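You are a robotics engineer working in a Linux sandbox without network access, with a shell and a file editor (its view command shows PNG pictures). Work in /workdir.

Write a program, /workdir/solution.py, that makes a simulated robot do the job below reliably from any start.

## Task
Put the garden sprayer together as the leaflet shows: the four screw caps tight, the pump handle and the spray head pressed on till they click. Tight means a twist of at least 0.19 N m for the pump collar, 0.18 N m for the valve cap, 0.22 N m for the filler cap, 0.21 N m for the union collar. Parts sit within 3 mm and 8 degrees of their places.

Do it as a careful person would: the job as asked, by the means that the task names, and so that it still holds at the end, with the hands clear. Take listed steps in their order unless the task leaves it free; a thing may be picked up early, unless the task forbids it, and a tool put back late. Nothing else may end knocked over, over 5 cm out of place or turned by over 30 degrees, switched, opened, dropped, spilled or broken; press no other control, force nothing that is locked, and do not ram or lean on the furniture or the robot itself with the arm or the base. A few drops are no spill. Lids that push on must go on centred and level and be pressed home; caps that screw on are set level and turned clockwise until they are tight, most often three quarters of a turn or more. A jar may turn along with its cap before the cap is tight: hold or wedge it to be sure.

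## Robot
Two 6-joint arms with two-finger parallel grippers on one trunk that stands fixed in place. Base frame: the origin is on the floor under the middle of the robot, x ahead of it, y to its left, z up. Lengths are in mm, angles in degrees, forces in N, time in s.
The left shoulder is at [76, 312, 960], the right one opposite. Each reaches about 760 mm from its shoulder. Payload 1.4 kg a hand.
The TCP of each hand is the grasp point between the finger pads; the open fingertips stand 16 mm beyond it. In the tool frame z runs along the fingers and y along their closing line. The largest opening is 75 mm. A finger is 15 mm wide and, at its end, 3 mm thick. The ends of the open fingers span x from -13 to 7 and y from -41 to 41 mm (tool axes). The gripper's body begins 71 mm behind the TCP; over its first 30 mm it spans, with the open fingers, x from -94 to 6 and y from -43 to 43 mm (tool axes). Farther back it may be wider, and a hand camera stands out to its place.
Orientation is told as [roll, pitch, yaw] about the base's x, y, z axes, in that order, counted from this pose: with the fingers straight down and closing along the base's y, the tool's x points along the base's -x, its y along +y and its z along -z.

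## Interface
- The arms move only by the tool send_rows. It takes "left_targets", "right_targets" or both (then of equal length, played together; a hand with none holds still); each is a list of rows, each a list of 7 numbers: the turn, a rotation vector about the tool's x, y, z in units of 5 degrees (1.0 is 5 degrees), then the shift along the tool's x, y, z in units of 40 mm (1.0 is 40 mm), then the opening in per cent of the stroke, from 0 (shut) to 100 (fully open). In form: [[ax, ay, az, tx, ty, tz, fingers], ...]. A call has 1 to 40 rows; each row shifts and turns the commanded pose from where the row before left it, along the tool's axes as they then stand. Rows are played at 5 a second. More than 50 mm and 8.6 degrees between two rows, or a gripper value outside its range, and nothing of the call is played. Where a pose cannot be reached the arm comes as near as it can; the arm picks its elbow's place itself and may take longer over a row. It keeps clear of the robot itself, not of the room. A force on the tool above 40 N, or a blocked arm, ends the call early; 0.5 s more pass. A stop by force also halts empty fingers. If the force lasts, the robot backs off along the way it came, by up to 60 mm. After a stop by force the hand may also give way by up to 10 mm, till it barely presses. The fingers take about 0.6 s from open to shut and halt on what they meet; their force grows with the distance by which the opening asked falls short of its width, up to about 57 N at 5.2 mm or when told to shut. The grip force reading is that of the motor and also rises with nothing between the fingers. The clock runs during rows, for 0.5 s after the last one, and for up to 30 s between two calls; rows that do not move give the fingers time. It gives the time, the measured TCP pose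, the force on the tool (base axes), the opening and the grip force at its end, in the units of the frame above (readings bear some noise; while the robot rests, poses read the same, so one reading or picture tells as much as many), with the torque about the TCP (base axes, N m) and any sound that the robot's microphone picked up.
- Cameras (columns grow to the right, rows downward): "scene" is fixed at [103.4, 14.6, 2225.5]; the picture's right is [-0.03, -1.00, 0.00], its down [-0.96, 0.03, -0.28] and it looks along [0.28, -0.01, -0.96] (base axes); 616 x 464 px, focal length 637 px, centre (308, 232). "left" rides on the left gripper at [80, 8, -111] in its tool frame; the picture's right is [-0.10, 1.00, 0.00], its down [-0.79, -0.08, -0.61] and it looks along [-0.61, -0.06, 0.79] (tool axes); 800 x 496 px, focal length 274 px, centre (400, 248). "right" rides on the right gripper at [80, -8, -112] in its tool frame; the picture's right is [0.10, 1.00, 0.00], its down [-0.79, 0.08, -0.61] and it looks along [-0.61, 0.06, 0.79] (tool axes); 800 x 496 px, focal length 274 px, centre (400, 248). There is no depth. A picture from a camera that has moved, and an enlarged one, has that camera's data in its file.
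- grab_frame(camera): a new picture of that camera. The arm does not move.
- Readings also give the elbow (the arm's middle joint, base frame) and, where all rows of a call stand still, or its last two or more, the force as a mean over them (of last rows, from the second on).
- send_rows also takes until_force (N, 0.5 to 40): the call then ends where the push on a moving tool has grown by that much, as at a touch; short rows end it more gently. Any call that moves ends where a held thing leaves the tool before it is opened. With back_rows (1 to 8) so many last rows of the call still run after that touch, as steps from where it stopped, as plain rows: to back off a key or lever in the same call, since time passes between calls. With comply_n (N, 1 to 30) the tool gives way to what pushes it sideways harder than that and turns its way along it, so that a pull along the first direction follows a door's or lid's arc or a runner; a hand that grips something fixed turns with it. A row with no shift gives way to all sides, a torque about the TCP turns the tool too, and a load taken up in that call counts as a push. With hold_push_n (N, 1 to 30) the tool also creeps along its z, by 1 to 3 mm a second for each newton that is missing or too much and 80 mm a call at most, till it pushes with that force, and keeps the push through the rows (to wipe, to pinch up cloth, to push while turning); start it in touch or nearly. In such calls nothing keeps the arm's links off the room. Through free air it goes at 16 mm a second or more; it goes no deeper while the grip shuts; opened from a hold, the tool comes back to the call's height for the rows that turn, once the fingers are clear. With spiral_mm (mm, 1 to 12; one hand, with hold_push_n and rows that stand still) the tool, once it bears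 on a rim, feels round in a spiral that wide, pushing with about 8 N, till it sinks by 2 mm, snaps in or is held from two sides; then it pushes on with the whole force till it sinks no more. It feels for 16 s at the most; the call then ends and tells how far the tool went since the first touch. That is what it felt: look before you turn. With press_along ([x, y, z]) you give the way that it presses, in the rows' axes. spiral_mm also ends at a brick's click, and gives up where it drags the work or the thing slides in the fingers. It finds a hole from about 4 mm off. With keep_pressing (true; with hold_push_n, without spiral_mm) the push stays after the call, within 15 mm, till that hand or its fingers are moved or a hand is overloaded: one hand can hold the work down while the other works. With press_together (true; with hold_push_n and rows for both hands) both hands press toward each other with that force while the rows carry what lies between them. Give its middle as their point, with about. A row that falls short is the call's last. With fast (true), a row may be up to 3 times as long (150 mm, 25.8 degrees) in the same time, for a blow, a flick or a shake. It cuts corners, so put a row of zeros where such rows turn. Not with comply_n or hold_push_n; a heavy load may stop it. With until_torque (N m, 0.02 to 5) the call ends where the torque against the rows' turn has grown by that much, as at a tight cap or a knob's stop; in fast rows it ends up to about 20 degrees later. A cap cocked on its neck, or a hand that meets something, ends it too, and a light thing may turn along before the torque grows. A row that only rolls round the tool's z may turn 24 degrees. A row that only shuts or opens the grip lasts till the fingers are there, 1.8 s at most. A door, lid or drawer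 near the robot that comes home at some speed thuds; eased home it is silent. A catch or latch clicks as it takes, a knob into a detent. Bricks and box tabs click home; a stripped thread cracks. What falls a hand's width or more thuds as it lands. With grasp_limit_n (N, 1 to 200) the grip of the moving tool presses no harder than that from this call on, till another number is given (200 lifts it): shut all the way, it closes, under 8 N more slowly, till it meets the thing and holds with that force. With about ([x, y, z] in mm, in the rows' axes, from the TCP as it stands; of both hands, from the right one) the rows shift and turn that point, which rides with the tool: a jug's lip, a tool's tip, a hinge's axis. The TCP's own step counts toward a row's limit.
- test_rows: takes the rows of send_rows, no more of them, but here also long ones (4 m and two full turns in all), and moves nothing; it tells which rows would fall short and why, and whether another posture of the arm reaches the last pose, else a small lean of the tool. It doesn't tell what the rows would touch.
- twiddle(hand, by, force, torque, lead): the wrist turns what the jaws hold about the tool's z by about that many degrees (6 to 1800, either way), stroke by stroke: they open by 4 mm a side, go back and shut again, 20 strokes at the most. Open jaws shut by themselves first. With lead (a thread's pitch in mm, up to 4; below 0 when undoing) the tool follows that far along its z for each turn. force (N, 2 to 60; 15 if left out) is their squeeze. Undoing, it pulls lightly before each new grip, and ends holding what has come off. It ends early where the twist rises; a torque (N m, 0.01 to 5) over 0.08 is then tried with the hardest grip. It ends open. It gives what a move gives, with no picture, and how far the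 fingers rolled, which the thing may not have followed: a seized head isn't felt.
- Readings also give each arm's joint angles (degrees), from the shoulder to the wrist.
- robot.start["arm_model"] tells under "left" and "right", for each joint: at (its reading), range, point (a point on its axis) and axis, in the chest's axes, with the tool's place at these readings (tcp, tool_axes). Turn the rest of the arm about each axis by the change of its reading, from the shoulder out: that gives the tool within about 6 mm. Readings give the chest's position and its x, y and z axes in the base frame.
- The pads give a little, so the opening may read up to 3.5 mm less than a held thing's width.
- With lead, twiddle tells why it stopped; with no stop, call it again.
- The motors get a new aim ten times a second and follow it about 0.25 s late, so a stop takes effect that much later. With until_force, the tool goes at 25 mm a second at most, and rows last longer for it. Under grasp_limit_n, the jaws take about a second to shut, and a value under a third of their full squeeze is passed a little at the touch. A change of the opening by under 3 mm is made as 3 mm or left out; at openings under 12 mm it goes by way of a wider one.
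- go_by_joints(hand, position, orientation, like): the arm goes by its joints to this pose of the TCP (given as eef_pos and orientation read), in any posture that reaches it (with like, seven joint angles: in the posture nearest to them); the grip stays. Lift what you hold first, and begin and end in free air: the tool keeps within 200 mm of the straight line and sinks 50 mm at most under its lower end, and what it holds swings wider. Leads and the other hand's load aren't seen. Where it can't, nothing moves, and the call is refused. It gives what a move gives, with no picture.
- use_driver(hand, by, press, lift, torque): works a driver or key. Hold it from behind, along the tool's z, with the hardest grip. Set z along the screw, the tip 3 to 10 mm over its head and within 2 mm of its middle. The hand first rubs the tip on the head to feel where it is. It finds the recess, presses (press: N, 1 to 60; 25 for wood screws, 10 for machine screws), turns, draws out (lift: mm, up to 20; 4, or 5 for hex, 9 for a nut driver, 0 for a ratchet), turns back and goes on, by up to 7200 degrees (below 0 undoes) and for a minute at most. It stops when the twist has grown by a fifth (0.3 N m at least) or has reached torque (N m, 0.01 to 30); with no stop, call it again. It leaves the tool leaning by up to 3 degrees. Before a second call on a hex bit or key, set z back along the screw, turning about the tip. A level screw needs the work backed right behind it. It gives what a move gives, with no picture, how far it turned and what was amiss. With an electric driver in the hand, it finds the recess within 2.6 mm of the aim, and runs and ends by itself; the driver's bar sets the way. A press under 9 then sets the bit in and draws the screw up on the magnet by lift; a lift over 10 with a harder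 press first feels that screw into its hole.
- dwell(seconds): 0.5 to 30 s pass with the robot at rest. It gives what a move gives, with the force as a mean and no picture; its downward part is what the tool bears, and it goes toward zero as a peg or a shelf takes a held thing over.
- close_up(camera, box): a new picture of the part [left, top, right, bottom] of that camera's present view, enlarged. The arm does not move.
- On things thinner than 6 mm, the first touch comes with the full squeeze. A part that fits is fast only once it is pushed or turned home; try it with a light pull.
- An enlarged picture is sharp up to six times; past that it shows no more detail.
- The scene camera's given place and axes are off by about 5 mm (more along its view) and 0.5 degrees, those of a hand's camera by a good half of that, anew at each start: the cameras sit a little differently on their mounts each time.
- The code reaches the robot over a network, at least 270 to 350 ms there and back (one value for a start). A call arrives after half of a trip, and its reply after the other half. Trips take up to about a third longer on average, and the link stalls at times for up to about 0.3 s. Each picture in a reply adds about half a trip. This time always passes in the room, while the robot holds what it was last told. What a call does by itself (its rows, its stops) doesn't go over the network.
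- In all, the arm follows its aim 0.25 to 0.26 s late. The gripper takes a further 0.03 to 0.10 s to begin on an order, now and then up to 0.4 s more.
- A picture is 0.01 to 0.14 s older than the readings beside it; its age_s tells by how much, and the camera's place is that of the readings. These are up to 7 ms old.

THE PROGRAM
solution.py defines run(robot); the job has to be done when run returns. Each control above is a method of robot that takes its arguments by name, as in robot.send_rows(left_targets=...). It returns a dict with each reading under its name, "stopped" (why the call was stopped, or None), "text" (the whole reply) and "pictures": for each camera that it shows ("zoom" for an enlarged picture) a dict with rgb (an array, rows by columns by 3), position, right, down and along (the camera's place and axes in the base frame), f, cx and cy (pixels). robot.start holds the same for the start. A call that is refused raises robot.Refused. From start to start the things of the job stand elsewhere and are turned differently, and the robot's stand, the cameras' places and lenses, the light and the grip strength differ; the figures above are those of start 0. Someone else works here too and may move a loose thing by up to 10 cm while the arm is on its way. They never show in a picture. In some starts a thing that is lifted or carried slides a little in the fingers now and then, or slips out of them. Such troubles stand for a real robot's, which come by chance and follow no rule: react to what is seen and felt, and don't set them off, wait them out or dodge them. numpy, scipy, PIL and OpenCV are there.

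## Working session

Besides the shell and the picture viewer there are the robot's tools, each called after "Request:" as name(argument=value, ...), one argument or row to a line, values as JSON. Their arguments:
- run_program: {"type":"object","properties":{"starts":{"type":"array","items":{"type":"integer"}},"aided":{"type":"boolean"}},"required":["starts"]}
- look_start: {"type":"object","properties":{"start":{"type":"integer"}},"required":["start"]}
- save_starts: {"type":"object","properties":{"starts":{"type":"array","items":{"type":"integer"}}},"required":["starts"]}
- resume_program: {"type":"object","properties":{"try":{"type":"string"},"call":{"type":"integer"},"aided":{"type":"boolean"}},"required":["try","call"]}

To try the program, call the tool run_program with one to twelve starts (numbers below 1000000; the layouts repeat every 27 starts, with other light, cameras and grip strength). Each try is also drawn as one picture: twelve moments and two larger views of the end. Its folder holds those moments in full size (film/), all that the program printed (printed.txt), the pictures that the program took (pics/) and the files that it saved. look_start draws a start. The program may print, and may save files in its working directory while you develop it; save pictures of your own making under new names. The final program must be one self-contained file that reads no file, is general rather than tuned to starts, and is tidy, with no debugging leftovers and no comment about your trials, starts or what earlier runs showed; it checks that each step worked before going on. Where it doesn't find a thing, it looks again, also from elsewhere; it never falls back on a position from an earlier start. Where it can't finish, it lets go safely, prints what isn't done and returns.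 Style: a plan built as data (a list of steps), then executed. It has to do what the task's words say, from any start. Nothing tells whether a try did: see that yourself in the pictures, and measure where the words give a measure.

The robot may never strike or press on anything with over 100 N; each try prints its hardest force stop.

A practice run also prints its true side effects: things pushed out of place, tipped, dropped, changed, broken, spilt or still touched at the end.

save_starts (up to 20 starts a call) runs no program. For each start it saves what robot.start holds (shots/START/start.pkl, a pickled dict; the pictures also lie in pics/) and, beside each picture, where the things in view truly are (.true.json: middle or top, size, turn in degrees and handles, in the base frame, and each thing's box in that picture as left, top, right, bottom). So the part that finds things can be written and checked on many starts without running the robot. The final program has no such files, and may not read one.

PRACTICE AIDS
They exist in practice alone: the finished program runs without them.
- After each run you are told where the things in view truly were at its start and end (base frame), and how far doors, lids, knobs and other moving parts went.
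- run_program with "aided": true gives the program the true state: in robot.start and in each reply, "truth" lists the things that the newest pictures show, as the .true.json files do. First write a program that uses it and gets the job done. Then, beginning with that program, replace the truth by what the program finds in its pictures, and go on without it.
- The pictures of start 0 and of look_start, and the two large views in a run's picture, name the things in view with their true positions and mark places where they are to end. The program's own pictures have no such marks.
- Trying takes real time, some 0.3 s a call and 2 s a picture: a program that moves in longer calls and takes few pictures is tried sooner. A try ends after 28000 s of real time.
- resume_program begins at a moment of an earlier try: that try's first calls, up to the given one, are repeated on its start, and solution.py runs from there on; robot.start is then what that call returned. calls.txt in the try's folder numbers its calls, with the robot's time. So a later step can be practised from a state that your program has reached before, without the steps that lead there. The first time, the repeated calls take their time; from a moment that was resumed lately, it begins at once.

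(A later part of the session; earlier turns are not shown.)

```bash
cd /workdir; cat src/f_shapes.py src/g_arm.py
```

```text
from e_calib import *

# --------------------------------------------------------------------------------------
# The bench, in its own frame
# --------------------------------------------------------------------------------------

TABLE, BOARD, TANK_TOP = 750.0, 762.0, 837.7
BOARD_X, BOARD_Y = (-214.6, 300.0), (-319.7, 319.7)
NECKS = {"pump": (0.0, 0.0), "valve": (42.0, 76.0), "filler": (-30.0, 76.0), "union": (0.0, -76.0)}


def block(xs, ys, zs, rounding=0.0):
    return Hull(box(xs, ys, zs, rounding))


def post(x, y, radius, low, high):
    return Lathe([(0, low), (radius, low), (radius, high), (0, high)], pose([x, y, 0]))


def bored_block(xs, ys, top, holes):
    """A block on the board that stands for one with holes, given as (x, y, radius)."""
    rims = [[(x + r * np.cos(a), y + r * np.sin(a), top) for a in (turn, turn + np.pi / 8)]
            for x, y, r in holes for turn in np.arange(16) * np.pi / 8]
    return [block(xs, ys, (BOARD, top)), Lines(rims, UP, CREASE)]


def neck(name, radius, top, inside):
    outline = [(inside[-1][0], 832), (radius, 832), (radius, top - 1.2), (radius - 1.2, top)]
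    return Lathe(outline + [(r, top - depth) for r, depth in inside], pose([*NECKS[name], 0]))


def make_bench():
    lean = np.radians(30.0)
    sheet = pose([104.5, -0.25, 766.1], np.column_stack(
        [[0, -1, 0], [np.sin(lean), 0, np.cos(lean)], [-np.cos(lean), 0, np.sin(lean)]]))
    rows = (8.7, 95.6, 183.4, 270.5)
    frames = ([[(u, rows[0], 0), (u, rows[3], 0)] for u in (-201, -101, 201)]
              + [[(u, rows[1], 0), (u, rows[3], 0)] for u in (0, 101)]
              + [[(50.5, rows[0], 0), (50.5, rows[1], 0)]]
              + [[(-201, v, 0), (201, v, 0)] for v in rows])
    prop = [(x, y, z) for y in (-205, 205) for x, z in ((112, BOARD), (330, BOARD), (256, 1022))]
    return [
        Thing("tank", [block((-70, 70), (-105, 105), (BOARD, TANK_TOP), 9.0)]),
        Thing("necks", [neck("pump", 23.3, 855, [(21, 0), (21, 3), (16.85, 3)]),
                        neck("valve", 11.5, 855, [(9.2, 0), (8.1, 1.1)]),
                        neck("filler", 17.5, 853, [(15, 0), (13.8, 1.2)]),
                        neck("union", 11.5, 855, [(7.05, 0), (5.55, 1.5)])]),
        Thing("leaflet", [block((-210.1, 210.1), (1.6, 301.6), (-0.5, 0)), Lines(frames, UP, PRINTED)], sheet),
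        Thing("stands", bored_block((32.2, 87.8), (171, 292.7), 779.9, [(60, 195, 13.3), (60, 265, 17)])
              + [block((42.4, 77.6), (-266.8, -173.6), (BOARD, 771.5)),
                 block((47.4, 72.6), (-202.6, -177.6), (771.5, 796))]),
        Thing("cleats", [block((-84.8, -71), (-69.7, 69.7), (BOARD, 785.6))]
              + [block((-39.8, 39.8), (side * 106, side * 120), (BOARD, 785.6)) for side in (1, -1)]),
        Thing("pegs", [block((-165, -135), (93, 123), (BOARD, 772)),
                       post(-149.6, 58.5, 3, BOARD, 773), post(-47, -205, 3, BOARD, 773)], crisp=False),
        Thing("board", [block(BOARD_X, BOARD_Y, (TABLE, BOARD))]),
        Thing("table", [block((-400, 500), (-900, 900), (600, TABLE))], crisp=False),
        Thing("prop", [Hull(prop)], crisp=False),
    ]


def make_surroundings(bench):
    """Room to keep out of: the robot's stand, and what lies on the tables beside the board."""
    return Thing("surroundings", [block((-400 - bench[0], 170 - bench[0]), (-900, 900), (0, 905)),
                                  block((-400, 500), (500, 900), (TABLE, 830)),
                                  block((-400, 500), (-900, -500), (TABLE, 800)),
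                                  block((0, 500), (-900, -520), (TABLE, 1080))], crisp=False)


# --------------------------------------------------------------------------------------
# The sprayer's parts. Each has its origin at its foot and its z up, as it is when fitted.
# --------------------------------------------------------------------------------------


def cap_outline(radius, height, inner, hole, chamfer=1.2):
    return [(inner, 0), (radius, 0), (radius, height - chamfer), (radius - chamfer, height),
            (hole, height), (hole, height - 4), (inner, height - 4)]


OUTLINES = {
    "sieve": [(0, 0), (11.1, 0), (13.1, 2), (13.1, 34.3), (17.1, 34.3), (17.1, 43), (10.2, 43), (10.2, 4), (0, 4)],
    "seal": [(16.9, 0), (20.3, 0), (20.3, 12), (16.9, 12)],
    "pin": [(0, 0), (7.5, 0), (7.5, 6), (3, 6), (3, 47.1), (2.1, 48), (0, 48)],
    "dip tube": [(0, 0), (4, 0), (5, 1), (5, 86.8), (11, 86.8), (11, 99), (7.6, 99), (6.4, 97.8), (6.4, 88), (0, 88)],
    "spring": [(4.3, 0), (6.2, 0), (6.2, 19.7), (4.3, 19.7)],
    "barrel": [(0, 0), (14, 0), (16.2, 2.2), (16.2, 84.2), (22.9, 84.2), (22.9, 92.8), (14.4, 92.8), (13, 91.4),
               (13, 5), (0, 5)],
    "riser": [(0, 0), (5, 0), (6, 1), (6, 10.2), (10.6, 10.2), (10.6, 13.2), (9.8, 14), (5.5, 14), (5.5, 61),
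              (4.3, 62.2), (0, 62.2)],
    "rod": [(0, 0), (11.3, 0), (12.4, 1.1), (12.4, 10), (4.9, 10), (4.9, 139), (3.9, 140), (0, 140)],
    "bush": [(5.4, 0), (12.45, 0), (12.45, 8.3), (18.9, 8.3), (18.9, 17), (5.4, 17)],
    "filler cap": cap_outline(21.95, 24.1, 18.2, 0, 1.4),
    "valve cap": cap_outline(15.9, 26.1, 12.2, 3.5, 1.0),
    "union collar": cap_outline(16.45, 32.4, 12.2, 6.2, 1.0),
    "pump collar": cap_outline(28.85, 43, 24.2, 7.4),
    "handle": [(0, 18), (5.2, 18), (5.2, 1.5), (6.7, 0), (11.95, 0), (11.95, 16.8), (19.6, 16.8), (21.95, 19.1),
               (21.95, 26.1), (17.95, 30.1), (0, 30.1)],
    "head": [(0, 20), (5.8, 20), (5.8, 1.5), (7.3, 0), (13, 0), (13, 39), (10, 42.1), (0, 42.1)],
}
NOZZLE = [(0, 8), (6.05, 8), (6.05, 50.2), (7.9, 50.2), (7.9, 61.1), (5, 64.1), (0, 64.1)]
NOZZLE_PLACE = axis_pose([0, 0, 29.1], [1, 0, 0])


class Part(Thing):
    """A part of the sprayer. Its state is "lost", "loose", "held" or "fitted"."""

    def __init__(self, name):
        solids = [Lathe(OUTLINES[name])]
        self.round = name != "head"
        super().__init__(name, solids if self.round else solids + [Lathe(NOZZLE, NOZZLE_PLACE)])
        self.state, self.known = "lost", False
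        self.height, self.radius = solids[0].high, solids[0].radius
        self.skin = np.concatenate([solid.surface(4.0) for solid in self.solids])
        self.middle = (self.skin.min(0) + self.skin.max(0)) / 2
        self.size = np.linalg.norm(self.skin - self.middle, axis=1).max()

    @property
    def centre(self):
        return apply(self.pose, self.middle)

    @property
    def axis(self):
        return self.pose[:3, 2]


# --------------------------------------------------------------------------------------
# The hand, in the tool's frame
# --------------------------------------------------------------------------------------

STROKE = 75.0


def finger_section(z):
    """The back and front x of a finger at a height, and its inner and outer y from the pad."""
    back = np.interp(-z, [-16, -13, 20, 38, 50, 66], [-6, -7, -40, -62, -88, -96])
    return back, 8.0, max(0.0, -z / 25), np.interp(-z, [-16, 15, 56], [2.8, 6.5, 24.5])


def finger_balls():
    balls = []
    for z in (14.6, 11, 7, 2, -4, -11, -19, -28, -39, -52):
        back, front, inner, outer = finger_section(z)
        radius = (outer - inner) / 2
        count = 2 + int((front - back - 2 * radius) / max(4.5, 1.5 * radius))
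        balls += [(x, inner + radius, z, radius) for x in np.linspace(back + radius, front - radius, count)]
    return np.array(balls + [(x, 14, -65, 11) for x in (-86, -65, -44, -23, -2)])


FINGER_BALLS = finger_balls()
PALM_BALLS = np.array([(x, y, -79, 14) for x in np.linspace(-84, -4, 5) for y in np.linspace(-31, 31, 4)]
                      + [(-44, 0, z, 32) for z in (-108, -135, -162, -188)] + [(-84, 0, -100, 22)]
                      + [(x, 0, -124, 12) for x in (0, 20, 40, 60)] + [(85, 0, -122, 25)], float)


def hand_balls(opening):
    """Balls (x, y, z, radius) that fill the hand."""
    finger = FINGER_BALLS + [0, opening / 2, 0, 0]
    return np.vstack([finger, finger * [1, -1, 1, 1], PALM_BALLS])


def hand_solids(opening):
    def piece(side, heights):
        return Hull([(x, side * (opening / 2 + y), z) for z in heights
                     for x in finger_section(z)[:2] for y in finger_section(z)[2:]])
    return ([piece(side, heights) for side in (1, -1) for heights in ((13.5, -15), (-15, -38), (-38, -56, -72))]
            + [block((-96, 9), (-44, 44), (-90, -65)), post(-44, 0, 31, -200, -88), block((0, 100), (-18, 18), (-140, -116))])


def finger_outline(opening):
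    """The fingers' edges that the hand's own camera sees against the background."""
    lines = [[(7.7, 2.15, 9.8), (8.4, 5.97, -14.2)], [(8.5, 9.23, -23.2), (9.7, 20.73, -53.2)],
             [(6.7, 0.2, 12.8), (6.7, 2.0, 12.8)]]
    if opening > 50:
        lines.append([(-8.3, -0.33, 9.8), (-45.3, 2.49, -26.2)])
    lines = np.array(lines) + [0, opening / 2, 0]
    return Thing("fingers", [Lines(np.vstack([lines, lines * [1, -1, 1]]), [1, 0, 0], OUTLINE)])
from f_shapes import *

# --------------------------------------------------------------------------------------
# One arm: its readings, its rows and its camera
# --------------------------------------------------------------------------------------


class Trouble(Exception):
    """A step did not go as it should."""


def camera_pose(picture):
    axes = np.column_stack([picture["right"], picture["down"], picture["along"]])
    return pose(picture["position"], Rotation.from_matrix(axes).as_matrix())


class Arm:
    """Poses given to an arm and told by it are true ones, in the bench's frame.

    Friction keeps each motor short of its aim by a band, on the side that it came from, the
    load adds a lag, and the link trails the motor by the gear's play. The arm keeps track of
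    all three, and aims beyond the posture that is wanted.
    """

    BANDS = np.array([0.04, 0.17, 0.10, 0.62, 0.51, 0.50])
    PLAY = np.array([0.12, 0.06, 0.02, 0.01, 0.075, 0.045])

    def __init__(self, robot, side, bench):
        self.robot, self.side = robot, side
        start = robot.start
        self.chain = Chain(start["arm_model"][side], np.array(start["chest position"], float))
        self.read(start)
        self.angles = self.motors
        self.first_picture = start["pictures"][side]
        self.mount = inv(self.told) @ camera_pose(self.first_picture)
        self.calibration = Calibration(self.chain, self.mount, bench)
        self.aim, self.lag, self.unsure = self.angles.copy(), np.zeros(6), 9.0
        self.asked, self.heard = STROKE, ""
        self.load, self.in_hand = None, np.eye(4)
        self.nudge = np.eye(4)

    def read(self, reply):
        def mine(name):
            return np.array(reply[f"{self.side}_{name}"], float)
        turn = Rotation.from_euler("xyz", mine("orientation"), degrees=True).as_matrix()
        self.told = pose(mine("eef_pos"), turn @ TOOL_DOWN)
        self.motors = self.chain.angles(self.told)
        self.opening = float(mine("gripper_width"))
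        self.force, self.moment = mine("contact_force"), mine("moment")

    # ---- where it is

    def tools(self, angles):
        return self.nudge @ self.calibration.camera(angles) @ inv(self.mount)

    @property
    def tool(self):
        return self.tools(self.angles)

    @property
    def camera(self):
        return self.tool @ self.mount

    def postures(self, tools):
        """Angles for an array of tool poses, and how far each is from the arm's limits."""
        flanges = inv(self.nudge) @ np.asarray(tools) @ self.mount @ inv(self.calibration.mount())
        return self.calibration.postures(flanges)

    def posture(self, tool):
        return self.postures(tool[None])[0][0]

    def locate(self, camera):
        """Takes the camera's pose as seen, for the moves near the present posture."""
        self.nudge = camera @ inv(self.calibration.camera(self.angles))

    def link_balls(self, angles):
        """Balls that fill the links, for an array of postures."""
        joints = self.chain.frames(angles + self.calibration.values[:6])[0]
        joints = joints + self.calibration.values[6:9] - self.calibration.bench
        balls = [np.concatenate([joints[:, link] + share * (joints[:, link + 1] - joints[:, link]),
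                                 np.full((len(joints), 1), radius)], 1)
                 for link, shares, radius in ((1, (0.3, 0.55, 0.8), 55), (2, np.linspace(0, 1, 7), 46), (3, (0.5,), 42))
                 for share in shares]
        return np.stack(balls, 1)

    def balls(self, angles, opening):
        """Balls that fill the hand and the links, for an array of postures."""
        hand, tools = hand_balls(opening), self.tools(angles)
        centres = hand[:, :3] @ np.swapaxes(tools[:, :3, :3], 1, 2) + tools[:, None, :3, 3]
        hands = np.concatenate([centres, np.broadcast_to(hand[:, 3:], centres.shape[:2] + (1,))], 2)
        return np.concatenate([hands, self.link_balls(angles)], 1)

    def blinds(self, angles=None, opening=None):
        """The hand and the links, as things that hide others."""
        angles = self.angles if angles is None else angles
        links = self.link_balls(angles[None])[0, :, :3]
        tubes = [Lathe([(0, -35), (38, -35), (38, length + 35), (0, length + 35)], axis_pose(a, b - a))
                 for a, b in ((links[0], links[3]), (links[3], links[9]), (links[9], links[10]))
                 for length in [np.linalg.norm(b - a)]]
        solids = hand_solids(self.opening if opening is None else opening)
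        return [Thing("hand", solids, self.tools(angles), crisp=False), Thing("links", tubes, crisp=False)]

    # ---- moving

    def aims(self, postures, openings):
        """Aims that take the joints through the postures, with the fingers' openings.

        Also tells in which sense each joint moves last, and from where.
        """
        aims, widths, now, sense, origin = [self.aim], [], self.angles, np.zeros(6), self.angles
        for wanted, opening in zip(postures, openings):
            aim = aims[-1]
            if wanted is not None:
                moved = np.abs(wanted - now) > 0.02 + 0.15 * self.BANDS
                origin = np.where(moved & (np.sign(wanted - now) != sense), now, origin)
                sense, now = np.where(moved, np.sign(wanted - now), sense), np.where(moved, wanted, now)
                aim = now + self.lag + (self.BANDS + self.PLAY) * sense
            distance, turn = gap(*self.chain.tool(np.array([aims[-1], aim])))
            count = 1 + int(max(distance / 42, turn / 7.5))
            aims += list(np.linspace(aims[-1], aim, count + 1)[1:])
            widths += [opening] * count
        return np.array(aims), widths, sense, origin

    def play(self, postures, openings=None, touching=False, **options):
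        """Moves through the postures; None holds still. Tells why it was stopped, if it was."""
        openings = [self.asked] * len(postures) if openings is None else openings
        aims, widths, sense, origin = self.aims(postures, openings)
        tools = self.chain.tool(aims)
        steps = np.linalg.inv(tools[:-1]) @ tools[1:]
        rows = np.column_stack([np.degrees(rotvec(steps[:, :3, :3])) / 5, steps[:, :3, 3] / 40,
                                100 * np.clip(np.array(widths) / STROKE, 0, 1)]).round(7)
        before, self.heard = self.told, ""
        for first in range(0, len(rows), 40):
            reply = self.robot.send_rows(**{self.side + "_targets": rows[first:first + 40].tolist()}, **options)
            self.read(reply)
            self.heard += reply["text"]
            if reply["stopped"]:
                break
        self.angles = np.clip(origin, self.motors - self.PLAY, self.motors + self.PLAY)
        if self.load:
            self.load.pose = self.tool @ self.in_hand
        self.aim, self.asked = aims[-1], widths[-1]
        if reply["stopped"]:
            way = np.linspace(aims[:-1], aims[1:], 20).reshape(-1, 6)
            misses = twist_between(self.chain.tool(way), self.told) * [1, 1, 1, 100, 100, 100]
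            self.aim, self.unsure = way[np.argmin(np.linalg.norm(misses, axis=1))], 9.0
        elif not touching and sense.any():
            self.learn_lag(sense, gap(before, self.told)[0])
        return reply["stopped"]

    def learn_lag(self, sense, distance):
        """Each move ends with some scatter, so the lag is averaged over those at one place."""
        behind = self.aim - self.motors - self.lag
        surplus = behind - np.where(sense, self.BANDS * sense, np.clip(behind, -self.BANDS, self.BANDS))
        self.unsure += 0.03 + (distance / 60) ** 2 + 4 * (np.abs(surplus).max() > 0.8)
        gain = self.unsure / (self.unsure + 1)
        self.lag, self.unsure = self.lag + gain * surplus, gain

    def line(self, tool, pace, start=None):
        """Postures along the straight line to a tool pose, pace mm apart at the most."""
        start = self.tool if start is None else start
        distance, turn = gap(start, tool)
        count = 1 + int(max(distance / pace, turn / min(6.0, pace / 2)))
        postures, slack = self.postures([blend(start, tool, (i + 1) / count) for i in range(count)])
        if slack.min() < -0.5:
            raise Trouble(f"the {self.side} arm can't reach that far")
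        return list(postures)

    def slide(self, tool, pace=10.0, **options):
        return self.play(self.line(tool, pace) + [None], **options)

    def settle(self, tool, within=1.2, tries=3):
        """Makes small moves till the readings tell that the tool is at the pose."""
        for _ in range(tries):
            distance, turn = gap(self.tool, tool)
            if distance < within and turn < 0.6:
                return
            self.slide(tool, 4.0)

    def grip(self, opening, **options):
        return self.play([None] * 2, [opening] * 2, **options)

    # ---- looking

    def look(self, point=None, field=None, others=()):
        """A view: the whole picture, or one that shows field mm (its height) round a point."""
        if point is None:
            picture = self.robot.grab_frame(camera=self.side)["pictures"][self.side]
        else:
            whole = View(self.first_picture, self.camera)
            middle, depth = whole.project(point)
            size = whole.size * np.clip(field * whole.f / depth / whole.size[1], 1 / 6, 1)
            corner = np.clip(middle - size / 2, 0, whole.size - size)
            frame = [int(v) for v in (*corner, *(corner + size))]
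            picture = self.robot.close_up(camera=self.side, box=frame)["pictures"]["zoom"]
        view = View(picture, self.camera, self.blinds() + list(others))
        for blind in view.blinds:
            eye = apply(inv(blind.pose), view.eye[None])
            blind.solids = [solid for solid in blind.solids if solid.distance(eye)[0] > 15]
        return view
```

```bash
cd /workdir; cat src/h_cell.py src/j_grasp.py
```

```text
from g_arm import *
from scipy.spatial.distance import cdist
from hooks import log, draw  #D

# --------------------------------------------------------------------------------------
# The workcell: both arms at the bench, the room that they have, and what they see
# --------------------------------------------------------------------------------------


def search(view, things, ways, members):
    """Finds things from far off. The members (the view, or the things) move in the given ways."""
    random = np.random.default_rng(0)
    sign = -1 if view in members else 1
    edges = [Edges(view, thing, things, 14) for thing in things if thing.crisp]
    centre = view.eye if view in members else np.array([0, 0, BOARD])
    guesses = random.normal(size=(4000, ways.shape[1])) * 1.1
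    for blur, keep, jitter in ((7, 60, 0.25), (3.5, 20, 0.1), (2, 2, 0)):
        scores = likeness(view, edges, moves_of(sign * guesses @ ways.T, centre), blur)
        best = guesses[np.argsort(0.002 * np.sum(guesses ** 2, 1) - scores)[:keep]]
        guesses = np.vstack([best] + [best + jitter * random.normal(size=best.shape) * random.random((keep, 1))
                                      for _ in range(1500 // keep)])
    move = moves_of(best[:1] @ ways.T, centre)[0]
    for member in members:
        member.pose = move @ member.pose


def find_bench(robot):
    """Where the tank stands in the base frame, from the scene camera."""
    picture = robot.start["pictures"]["scene"]
    for _ in range(3):
        best = 0.0, None
        for x, y in ((x, y) for y in (-70, 60, -200, 190) for x in (540, 440, 640)):
            things = make_bench()
            view = View(picture, shifted(camera_pose(picture), [-x, -y, 0]))
            search(view, things, twists(view.eye, [40, 50, 0], 0), [view])
            fit = Fit([view], things, [([view], twists(view.eye, 10, 0.5))], (12, 6), step=4)
            best = max(best, (fit.support()[0], view), key=lambda found: found[0])
            if best[0] > 0.7:
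                break
        if best[0] > 0.35:
            centre = np.array([0, 0, TANK_TOP])
            return (apply(camera_pose(picture) @ inv(best[1].pose), centre) - centre) * [1, 1, 0]
        picture = robot.grab_frame(camera="scene")["pictures"]["scene"]
    raise Trouble("the sprayer's bench isn't in sight")


class Cell:
    APART = 30.0

    def __init__(self, robot):
        origin = find_bench(robot)
        self.bench = make_bench()
        self.surroundings = make_surroundings(origin)
        self.parts = {name: Part(name) for name in OUTLINES}
        self.arms = [Arm(robot, side, origin) for side in ("left", "right")]
        self.unseen = Thing("unseen", [block((-260, 200), (-480, 480), (TABLE, 905))], crisp=False)
        self.random = np.random.default_rng(1)

    def other(self, arm):
        return self.arms[arm is self.arms[0]]

    def things(self, *without):
        return self.bench + [p for p in self.parts.values() if p.state != "lost" and p not in without]

    # ---- room to move

    def clearance(self, arm, postures, opening=None, load=None, without=(), alone=False, enough=25.0):
        """The room that an arm has in each of the postures, with a load (part, pose in the hand)."""
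        postures = np.atleast_2d(postures)
        balls = arm.balls(postures, arm.opening if opening is None else opening)
        if load:
            skin = apply(load[1], load[0].skin[::1 + len(load[0].skin) // 150])
            tools = arm.tools(postures)
            skin = skin @ np.swapaxes(tools[:, :3, :3], 1, 2) + tools[:, None, :3, 3]
            balls = np.concatenate([np.pad(skin, ((0, 0), (0, 0), (0, 1))), balls], 1)
            without = (*without, load[0])
        centres, radii = balls[..., :3].reshape(-1, 3), balls[..., 3].ravel()
        room = radii + enough
        for thing in self.things(*without) + [self.unseen] * bool(self.unseen):
            room = np.minimum(room, thing.distance(centres, radii + enough))
        hand = np.tile(np.arange(balls.shape[1]) < balls.shape[1] - 11, len(balls))
        room[hand] = np.minimum(room[hand], self.surroundings.distance(centres[hand], radii[hand] + enough))
        room = room - radii
        if not alone:
            other = self.other(arm)
            theirs = other.balls(other.angles[None], other.opening)[0]
            near = np.nonzero(cdist(centres, theirs[-60:, :3]).min(1) < 190)[0]
            apart = (cdist(centres[near], theirs[:, :3]) - theirs[:, 3]).min(1) - radii[near]
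            room[near] = np.minimum(room[near], apart - self.APART)
        return room.reshape(len(postures), -1).min(1)

    def between(self, arm, a, b, pace):
        """Postures from a to b along a straight line of the joints, pace mm apart at the most."""
        tools = arm.chain.tool(np.linspace(a, b, 9))
        length = sum(max(distance, 3 * turn) for distance, turn in map(gap, tools, tools[1:]))
        return np.linspace(a, b, 2 + int(length / pace))[1:]

    def route(self, arm, goal, margin):
        """Corners of a way through free air to a posture, or None."""
        load = (arm.load, arm.in_hand) if arm.load else None
        ends = np.array([arm.angles, goal])
        at_ends = self.clearance(arm, ends, load=load, enough=margin + 1)

        def free(a, b):
            way = self.between(arm, a, b, 12.0)
            away = np.abs(way[:, None] - ends).max(2)
            needed = np.minimum(margin, np.min(at_ends - 1 + 0.8 * away, axis=1))
            return all((self.clearance(arm, way[i::3], load=load, enough=margin + 1) >= needed[i::3]).all()
                       for i in range(min(3, len(way))))

        if free(*ends):
            return [goal]
        trees = [[[ends[0]]], [[goal]]]
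        low, high = arm.chain.limits[:, 0] + 6, arm.chain.limits[:, 1] - 6
        low[2] = 12
        for attempt in range(400):
            grown, facing = trees[attempt % 2], trees[1 - attempt % 2]
            stem = grown[self.random.integers(len(grown))] if attempt > 20 else grown[0]
            shift = self.random.normal(size=3) * 40 + UP * self.random.uniform(0, 120)
            tip = arm.posture(shifted(arm.tools(stem[-1]), shift))
            tip += self.random.random() * (ends[1 - attempt % 2] - tip) * 0.4 * (attempt % 4 > 1)
            tip = np.clip(tip + self.random.normal(size=6) * min(attempt, 60) / 4, low, high)
            if not free(stem[-1], tip):
                continue
            grown.append(stem + [tip])
            for branch in sorted(facing, key=lambda way: np.abs(way[-1] - tip).max())[:2]:
                if free(tip, branch[-1]):
                    corners = (grown[-1] + branch[::-1])[::-1 if attempt % 2 else 1]
                    for i in range(len(corners) - 2, 0, -1):
                        if free(corners[i - 1], corners[i + 1]):
                            del corners[i]
                    return corners[1:]
        return None

    def travel(self, arm, tool, margin=15.0, opening=None):
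        """Moves an arm through free air to a pose; the fingers go to the opening at its end."""
        arm.nudge = np.eye(4)
        for _ in range(3):
            corners = self.route(arm, arm.posture(tool), margin)
            if corners is None:
                raise Trouble(f"the {arm.side} arm has no free way")
            postures = []
            for a, b in zip([arm.angles] + corners, corners):
                count = len(self.between(arm, a, b, 18.0 if arm.load else 26.0)) + 1
                shares = (1 - np.cos(np.linspace(0, np.pi, count + 1)[1:])) / 2
                postures += list(a + shares[:, None] * (b - a)) + [b]
            openings = [arm.asked] * (len(postures) - 1) + [arm.asked if opening is None else opening] * 2
            stopped = arm.play(postures + [None], openings)
            log("travel", arm.side, len(corners), len(postures), np.round(gap(arm.tool, tool), 2), stopped)  #D
            if not stopped and gap(arm.tool, tool)[0] < 10:
                return
        raise Trouble(f"the {arm.side} arm doesn't get where it should")

    def park(self, arm):
        """Takes an arm out of the way, to above its own base."""
        home = np.array([15.0 if arm.side == "left" else -15.0, -5, 100, 60, 0, 0])
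        if np.abs(arm.angles - home).max() > 10:
            self.travel(arm, arm.tools(home))

    # ---- seeing

    def viewpoint(self, arm, target, cost, room=25.0, keep_off=None, sights=None, distances=(220, 400)):
        """A tool pose from which the arm's camera sees the target, with the least cost.

        The cost is a function of the directions of sight, the distances and the postures.
        """
        count, random = 3000, self.random
        bearing, dip = random.uniform(-np.pi, np.pi, count), np.radians(random.uniform(5, 85, count))
        sight = np.column_stack([np.cos(dip) * np.cos(bearing), np.cos(dip) * np.sin(bearing), -np.sin(dip)])
        side = np.column_stack([-np.sin(bearing), np.cos(bearing), 0 * dip])
        cameras = np.stack([side, np.cross(sight, side), sight], -1)
        cameras = (cameras @ rot(np.outer(random.uniform(-0.9, 0.9, count), UP))
                   @ rot(np.column_stack([random.uniform(-0.55, -0.3, count), random.uniform(-0.3, 0.3, count), 0 * dip])))
        distance = random.uniform(*distances, count)
        tools = np.tile(np.eye(4), (count, 1, 1))
        tools[:, :3, :3], tools[:, :3, 3] = cameras, target - sight * distance[:, None]
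        tools = tools @ inv(arm.mount)
        postures, slack = arm.postures(tools)
        costs = cost(sight, distance, postures) + np.abs(postures - arm.angles).max(1) / 300
        sights = np.array([target]) if sights is None else sights
        hiding = self.things() + self.other(arm).blinds() if keep_off is None else keep_off[1]
        best = 0.0, None
        for batch in np.array_split([i for i in np.argsort(costs) if slack[i] > 8][:400], 20):
            if not len(batch):
                break
            for i in batch[self.clearance(arm, postures[batch], alone=keep_off is not None, enough=room + 1) > room]:
                if keep_off and self.nearest(arm, postures[i], keep_off[0]) < room + self.APART:
                    continue
                eye = (tools[i] @ arm.mount)[:3, 3]
                near = sights + 12 * unit(eye - sights)
                seen = 1 - np.any([thing.hides(eye, near) for thing in hiding], axis=0).mean()
                best = max(best, (seen - costs[i] / 4 + 100, tools[i]), key=lambda found: found[0])
                if seen == 1:
                    return best[1]
        return best[1]

    def nearest(self, arm, posture, balls):
        mine = arm.balls(posture[None], arm.opening)[0]
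        return (cdist(mine[:, :3], balls[:, :3]) - balls[:, 3] - mine[:, 3:]).min()

    def observe(self, shots, free=(), reaches=(3.0, 1.5, 0.8), learn=True):
        """Takes pictures and fits the cameras and the free things, given with their ways, to them.

        A shot is an arm and the (point, field) of each of its pictures.
        """
        views, freedoms = {}, [([thing], ways) for thing, ways in free]
        for arm, frames in shots:
            views[arm] = [arm.look(point, field, self.other(arm).blinds()) for point, field in frames]
            freedoms.append((views[arm] + [arm.load] * bool(arm.load), arm.calibration.doubt(arm.angles)))
        shown = self.bench + [p for p in self.parts.values() if p.state == "fitted" and p.known]
        shown += [thing for thing, _ in free if thing not in shown]
        fit = Fit(sum(views.values(), []), shown, freedoms, reaches, [t for t in self.things() if t not in shown])
        for arm, (view, *_) in views.items():
            if learn:
                arm.calibration.learn(arm.angles, view.pose, fit.knowledge(view))
            arm.locate(view.pose)
            if arm.load:
                arm.in_hand = inv(arm.tool) @ arm.load.pose
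        draw(fit)  #D
        return fit

    def calibrate(self, arm):
        """Finds the camera on the hand by the fingers, and the arm at the bench by a few views."""
        middle, seen = np.array([20.0, 0, 830]), []
        for attempt in range(9):
            def cost(sight, distance, postures):
                novelty = sum(np.exp(-np.sum((postures - old)[:, 3:] ** 2, 1) / 2500) for old in seen)
                return novelty + np.abs(sight[:, 2] + 0.75) + np.abs(distance - 330) / 300 + np.maximum(0.4 - sight[:, 0], 0)
            room = 25 if seen else 45
            self.travel(arm, self.viewpoint(arm, middle, cost, room), room - 5, STROKE)
            if not arm.calibration.mount_sights:
                self.find_fingers(arm)
            view = arm.look(middle, 420, self.other(arm).blinds())
            ways = arm.calibration.doubt(arm.angles)
            search(view, self.bench, ways, [view])
            Fit([view], self.bench, [([view], ways / 2)], (8, 4))
            fit = Fit([view], self.bench, [([view], ways)], (2, 1.2))
            log("calibrate", arm.side, fit.support(), np.round(gap(view.pose, arm.camera), 2))  #D
            draw(fit)  #D
            if fit.support()[0] > 0.5:
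                arm.calibration.learn(arm.angles, view.pose, fit.knowledge(view))
                seen.append(arm.angles)
            if len(seen) >= 4 and arm.calibration.mount_sights:
                log(arm.calibration.values)  #D
                return
        raise Trouble(f"the {arm.side} hand's camera doesn't find the bench")

    def find_fingers(self, arm):
        view = arm.look(apply(arm.tool, [0, 0, -15]), 110)
        view.pose, view.blinds = arm.calibration.given_mount, []
        fingers = finger_outline(arm.opening)
        fit = Fit([view], [fingers], [([view], twists(view.eye, 3.0, 0.3))], (7, 3, 1.5, 0.8), step=3)
        log("fingers", fit.support(), view.eye - arm.calibration.given_mount[:3, 3])  #D
        if fit.support()[0] > 0.75:
            knowledge = fit.knowledge(view)
            scatter = np.array([0.7] * 3 + [0.005] * 3) ** 2
            arm.calibration.learn_mount(view.pose, np.linalg.solve(np.eye(6) + knowledge * scatter, knowledge))
            arm.mount = view.pose
from h_cell import *

# --------------------------------------------------------------------------------------
# Choosing grasps
# --------------------------------------------------------------------------------------

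# The cylinders by which a part may be held: radius, lower and upper end.
GRIPS = {
    "sieve": [(17.1, 34.3, 43)], "seal": [(20.3, 0, 12)], "pin": [(3, 6, 47)], "dip tube": [(11, 86.8, 99)],
    "spring": [(6.2, 0, 19.7)], "barrel": [(22.9, 84.2, 92.8)], "riser": [(5.5, 14, 61)],
    "rod": [(4.9, 95, 139)], "bush": [(18.9, 8.3, 17)], "filler cap": [(21.95, 0, 22.7)],
    "valve cap": [(15.9, 0, 25)], "union collar": [(16.45, 0, 31.4)], "pump collar": [(28.85, 0, 41.8)],
    "handle": [(21.95, 19.1, 26.1)], "head": [(13, 0, 39), (6.05, 15, 50)],
}
TILTS = (-120, -105, -90, -75, -60, -45, -30, -15, 0, 10, 20, 28, 35, 42, 50, 60, 70, 80, 90, 105, 120, 135)
YAWS = np.arange(0, 360, 10.0)


def spun(degrees):
    """Turns about z, as an array of poses."""
    poses = np.tile(np.eye(4), (np.size(degrees), 1, 1))
    poses[:, :3, :3] = rot(np.outer(np.radians(degrees), UP))
    return poses


class Grasp:
    """Poses of the tool on a part that differ only by their turn round the cylinder that is held."""

    def __init__(self, zone, radius, low, high, tilt, height, depth):
        axes = tool_axes(0, tilt)
        self.tools = zone @ spun(YAWS) @ pose(UP * height - depth * axes[:, 2], axes)
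        self.width, self.tilt, self.point = 2 * radius, tilt, apply(zone, UP * height)
        line = np.arange(low, high, 0.5) - height
        x, z = line * axes[2, 0], depth + line * axes[2, 2]
        pad = (z < 15) & (z > -12) & (x < 7) & (x > np.minimum(z - 21, -6))
        self.touch = 0.5 * pad.sum()
        self.cost = 6 / max(min(self.touch, 16), 0.1) + abs(tilt - 28) / 100 + (depth - 8) / 20
        self.label = (tilt, round(height, 1), depth, self.touch)  #D


def grasps_of(part):
    grasps = []
    for zone, (radius, low, high) in zip((np.eye(4), NOZZLE_PLACE), GRIPS[part.name]):
        heights = high + np.array([5, 3.5, 2, 0, -2, -4, -7, -11, -16, -24, -32])
        grasps += [Grasp(zone, radius, low, high, tilt, height, depth) for tilt in TILTS
                   for height in heights[heights > low + 2]
                   for depth in ((8, 11, 13.5) if abs(tilt) >= 45 and radius < 14 else (8,))]
    return sorted((grasp for grasp in grasps if grasp.touch >= 4.5), key=lambda grasp: grasp.cost)


class Stop:
    """How an arm takes a part from a pose or leaves it there."""

    def __init__(self, arm, tool, opening, back, cost):
        self.arm, self.tool, self.opening, self.back, self.cost = arm, tool, opening, back, cost


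class Planner:
    def __init__(self, cell):
        self.cell = cell

    def stops(self, arm, part, place, tools, width, rise):
        """The Stop (or None) for each of the tool poses, with the part resting at the place."""
        stops = [None] * len(tools)
        postures, slack = arm.postures(tools)
        slack = np.minimum(slack, arm.postures(shifted(tools, UP * rise))[1])
        keep = np.nonzero((slack > 4) & (tools[:, 2, 2] < 0.3))[0]
        before, part.pose = part.pose, place
        for play in (6.0, 3.5):
            opening = min(width + 2 * play, STROKE)

            def room(indices, shift, without=()):
                at, spare = arm.postures(shifted(tools[indices], np.zeros(3)) + pose_shifts(shift))
                found = self.cell.clearance(arm, at, opening, None, without, alone=True, enough=14.0)
                return np.where(spare > 3, found, -1)

            if not len(keep):
                break
            rooms = room(keep, np.zeros(3))
            fits = keep[rooms > 1.0]
            rooms = rooms[rooms > 1.0]
            for share in (0.4, 1.0) if len(fits) else ():
                rooms = np.minimum(rooms, room(fits, UP * rise * share, [part]))
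            for lift in (0.6, 0.0, 10.0):
                open_ = np.array([stops[i] is None for i in fits], bool) & (rooms > 1.0)
                if not open_.any():
                    break
                indices, least = fits[open_], rooms[open_]
                backs = 45 * unit(lift * UP - tools[indices, :3, 2])
                for share in (0.12, 0.3, 0.5, 0.75):
                    least = np.minimum(least, room(indices, backs * share))
                far = room(indices, backs)
                for i, back, near, end in zip(indices, backs, least, far):
                    if near > 1.0 and end > 3:
                        cost = (0.8 / min(near, 4) + 3 / min(slack[i], 25) + 1 / min(end, 12) + 0.6 / play
                                + abs(postures[i, 4]) / 300 + abs(postures[i, 5]) / 600)
                        stops[i] = Stop(arm, tools[i], opening, back, cost)
            keep = np.array([i for i in keep if stops[i] is None], int)
        part.pose = before
        return stops

    def transfer(self, part, start, goal, rises, turns=YAWS, arms=None):
        """The best grasp with its stops for taking a part from start to goal, or None."""
        best, state = (np.inf, None), part.state
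        part.state = "loose"
        for grasp in grasps_of(part):
            for arm in arms or self.cell.arms:
                if grasp.cost + 1.15 > best[0]:
                    break
                goals = goal @ grasp.tools if part.round else (goal @ spun(turns)[:, None] @ grasp.tools).reshape(-1, 4, 4)
                if min(arm.postures(tools)[1].max() for tools in (goals, start @ grasp.tools)) < 4:
                    continue
                picks = self.stops(arm, part, start, start @ grasp.tools, grasp.width, rises[0])
                if not any(picks):
                    continue
                puts = self.stops(arm, part, goal, goals, grasp.width, rises[1])
                pairs = ([(min(filter(None, s), key=lambda stop: stop.cost, default=None) for s in (picks, puts))]
                         if part.round else zip(picks * len(turns), puts))
                for pick, put in pairs:
                    if pick and put and grasp.cost + pick.cost + put.cost < best[0]:
                        best = grasp.cost + pick.cost + put.cost, (grasp, pick, put)
        part.state = state
        return best[1]


def pose_shifts(shifts):
    """What must be added to poses to shift them."""
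    added = np.zeros(np.shape(shifts)[:-1] + (4, 4))
    added[..., :3, 3] = shifts
    return added
```

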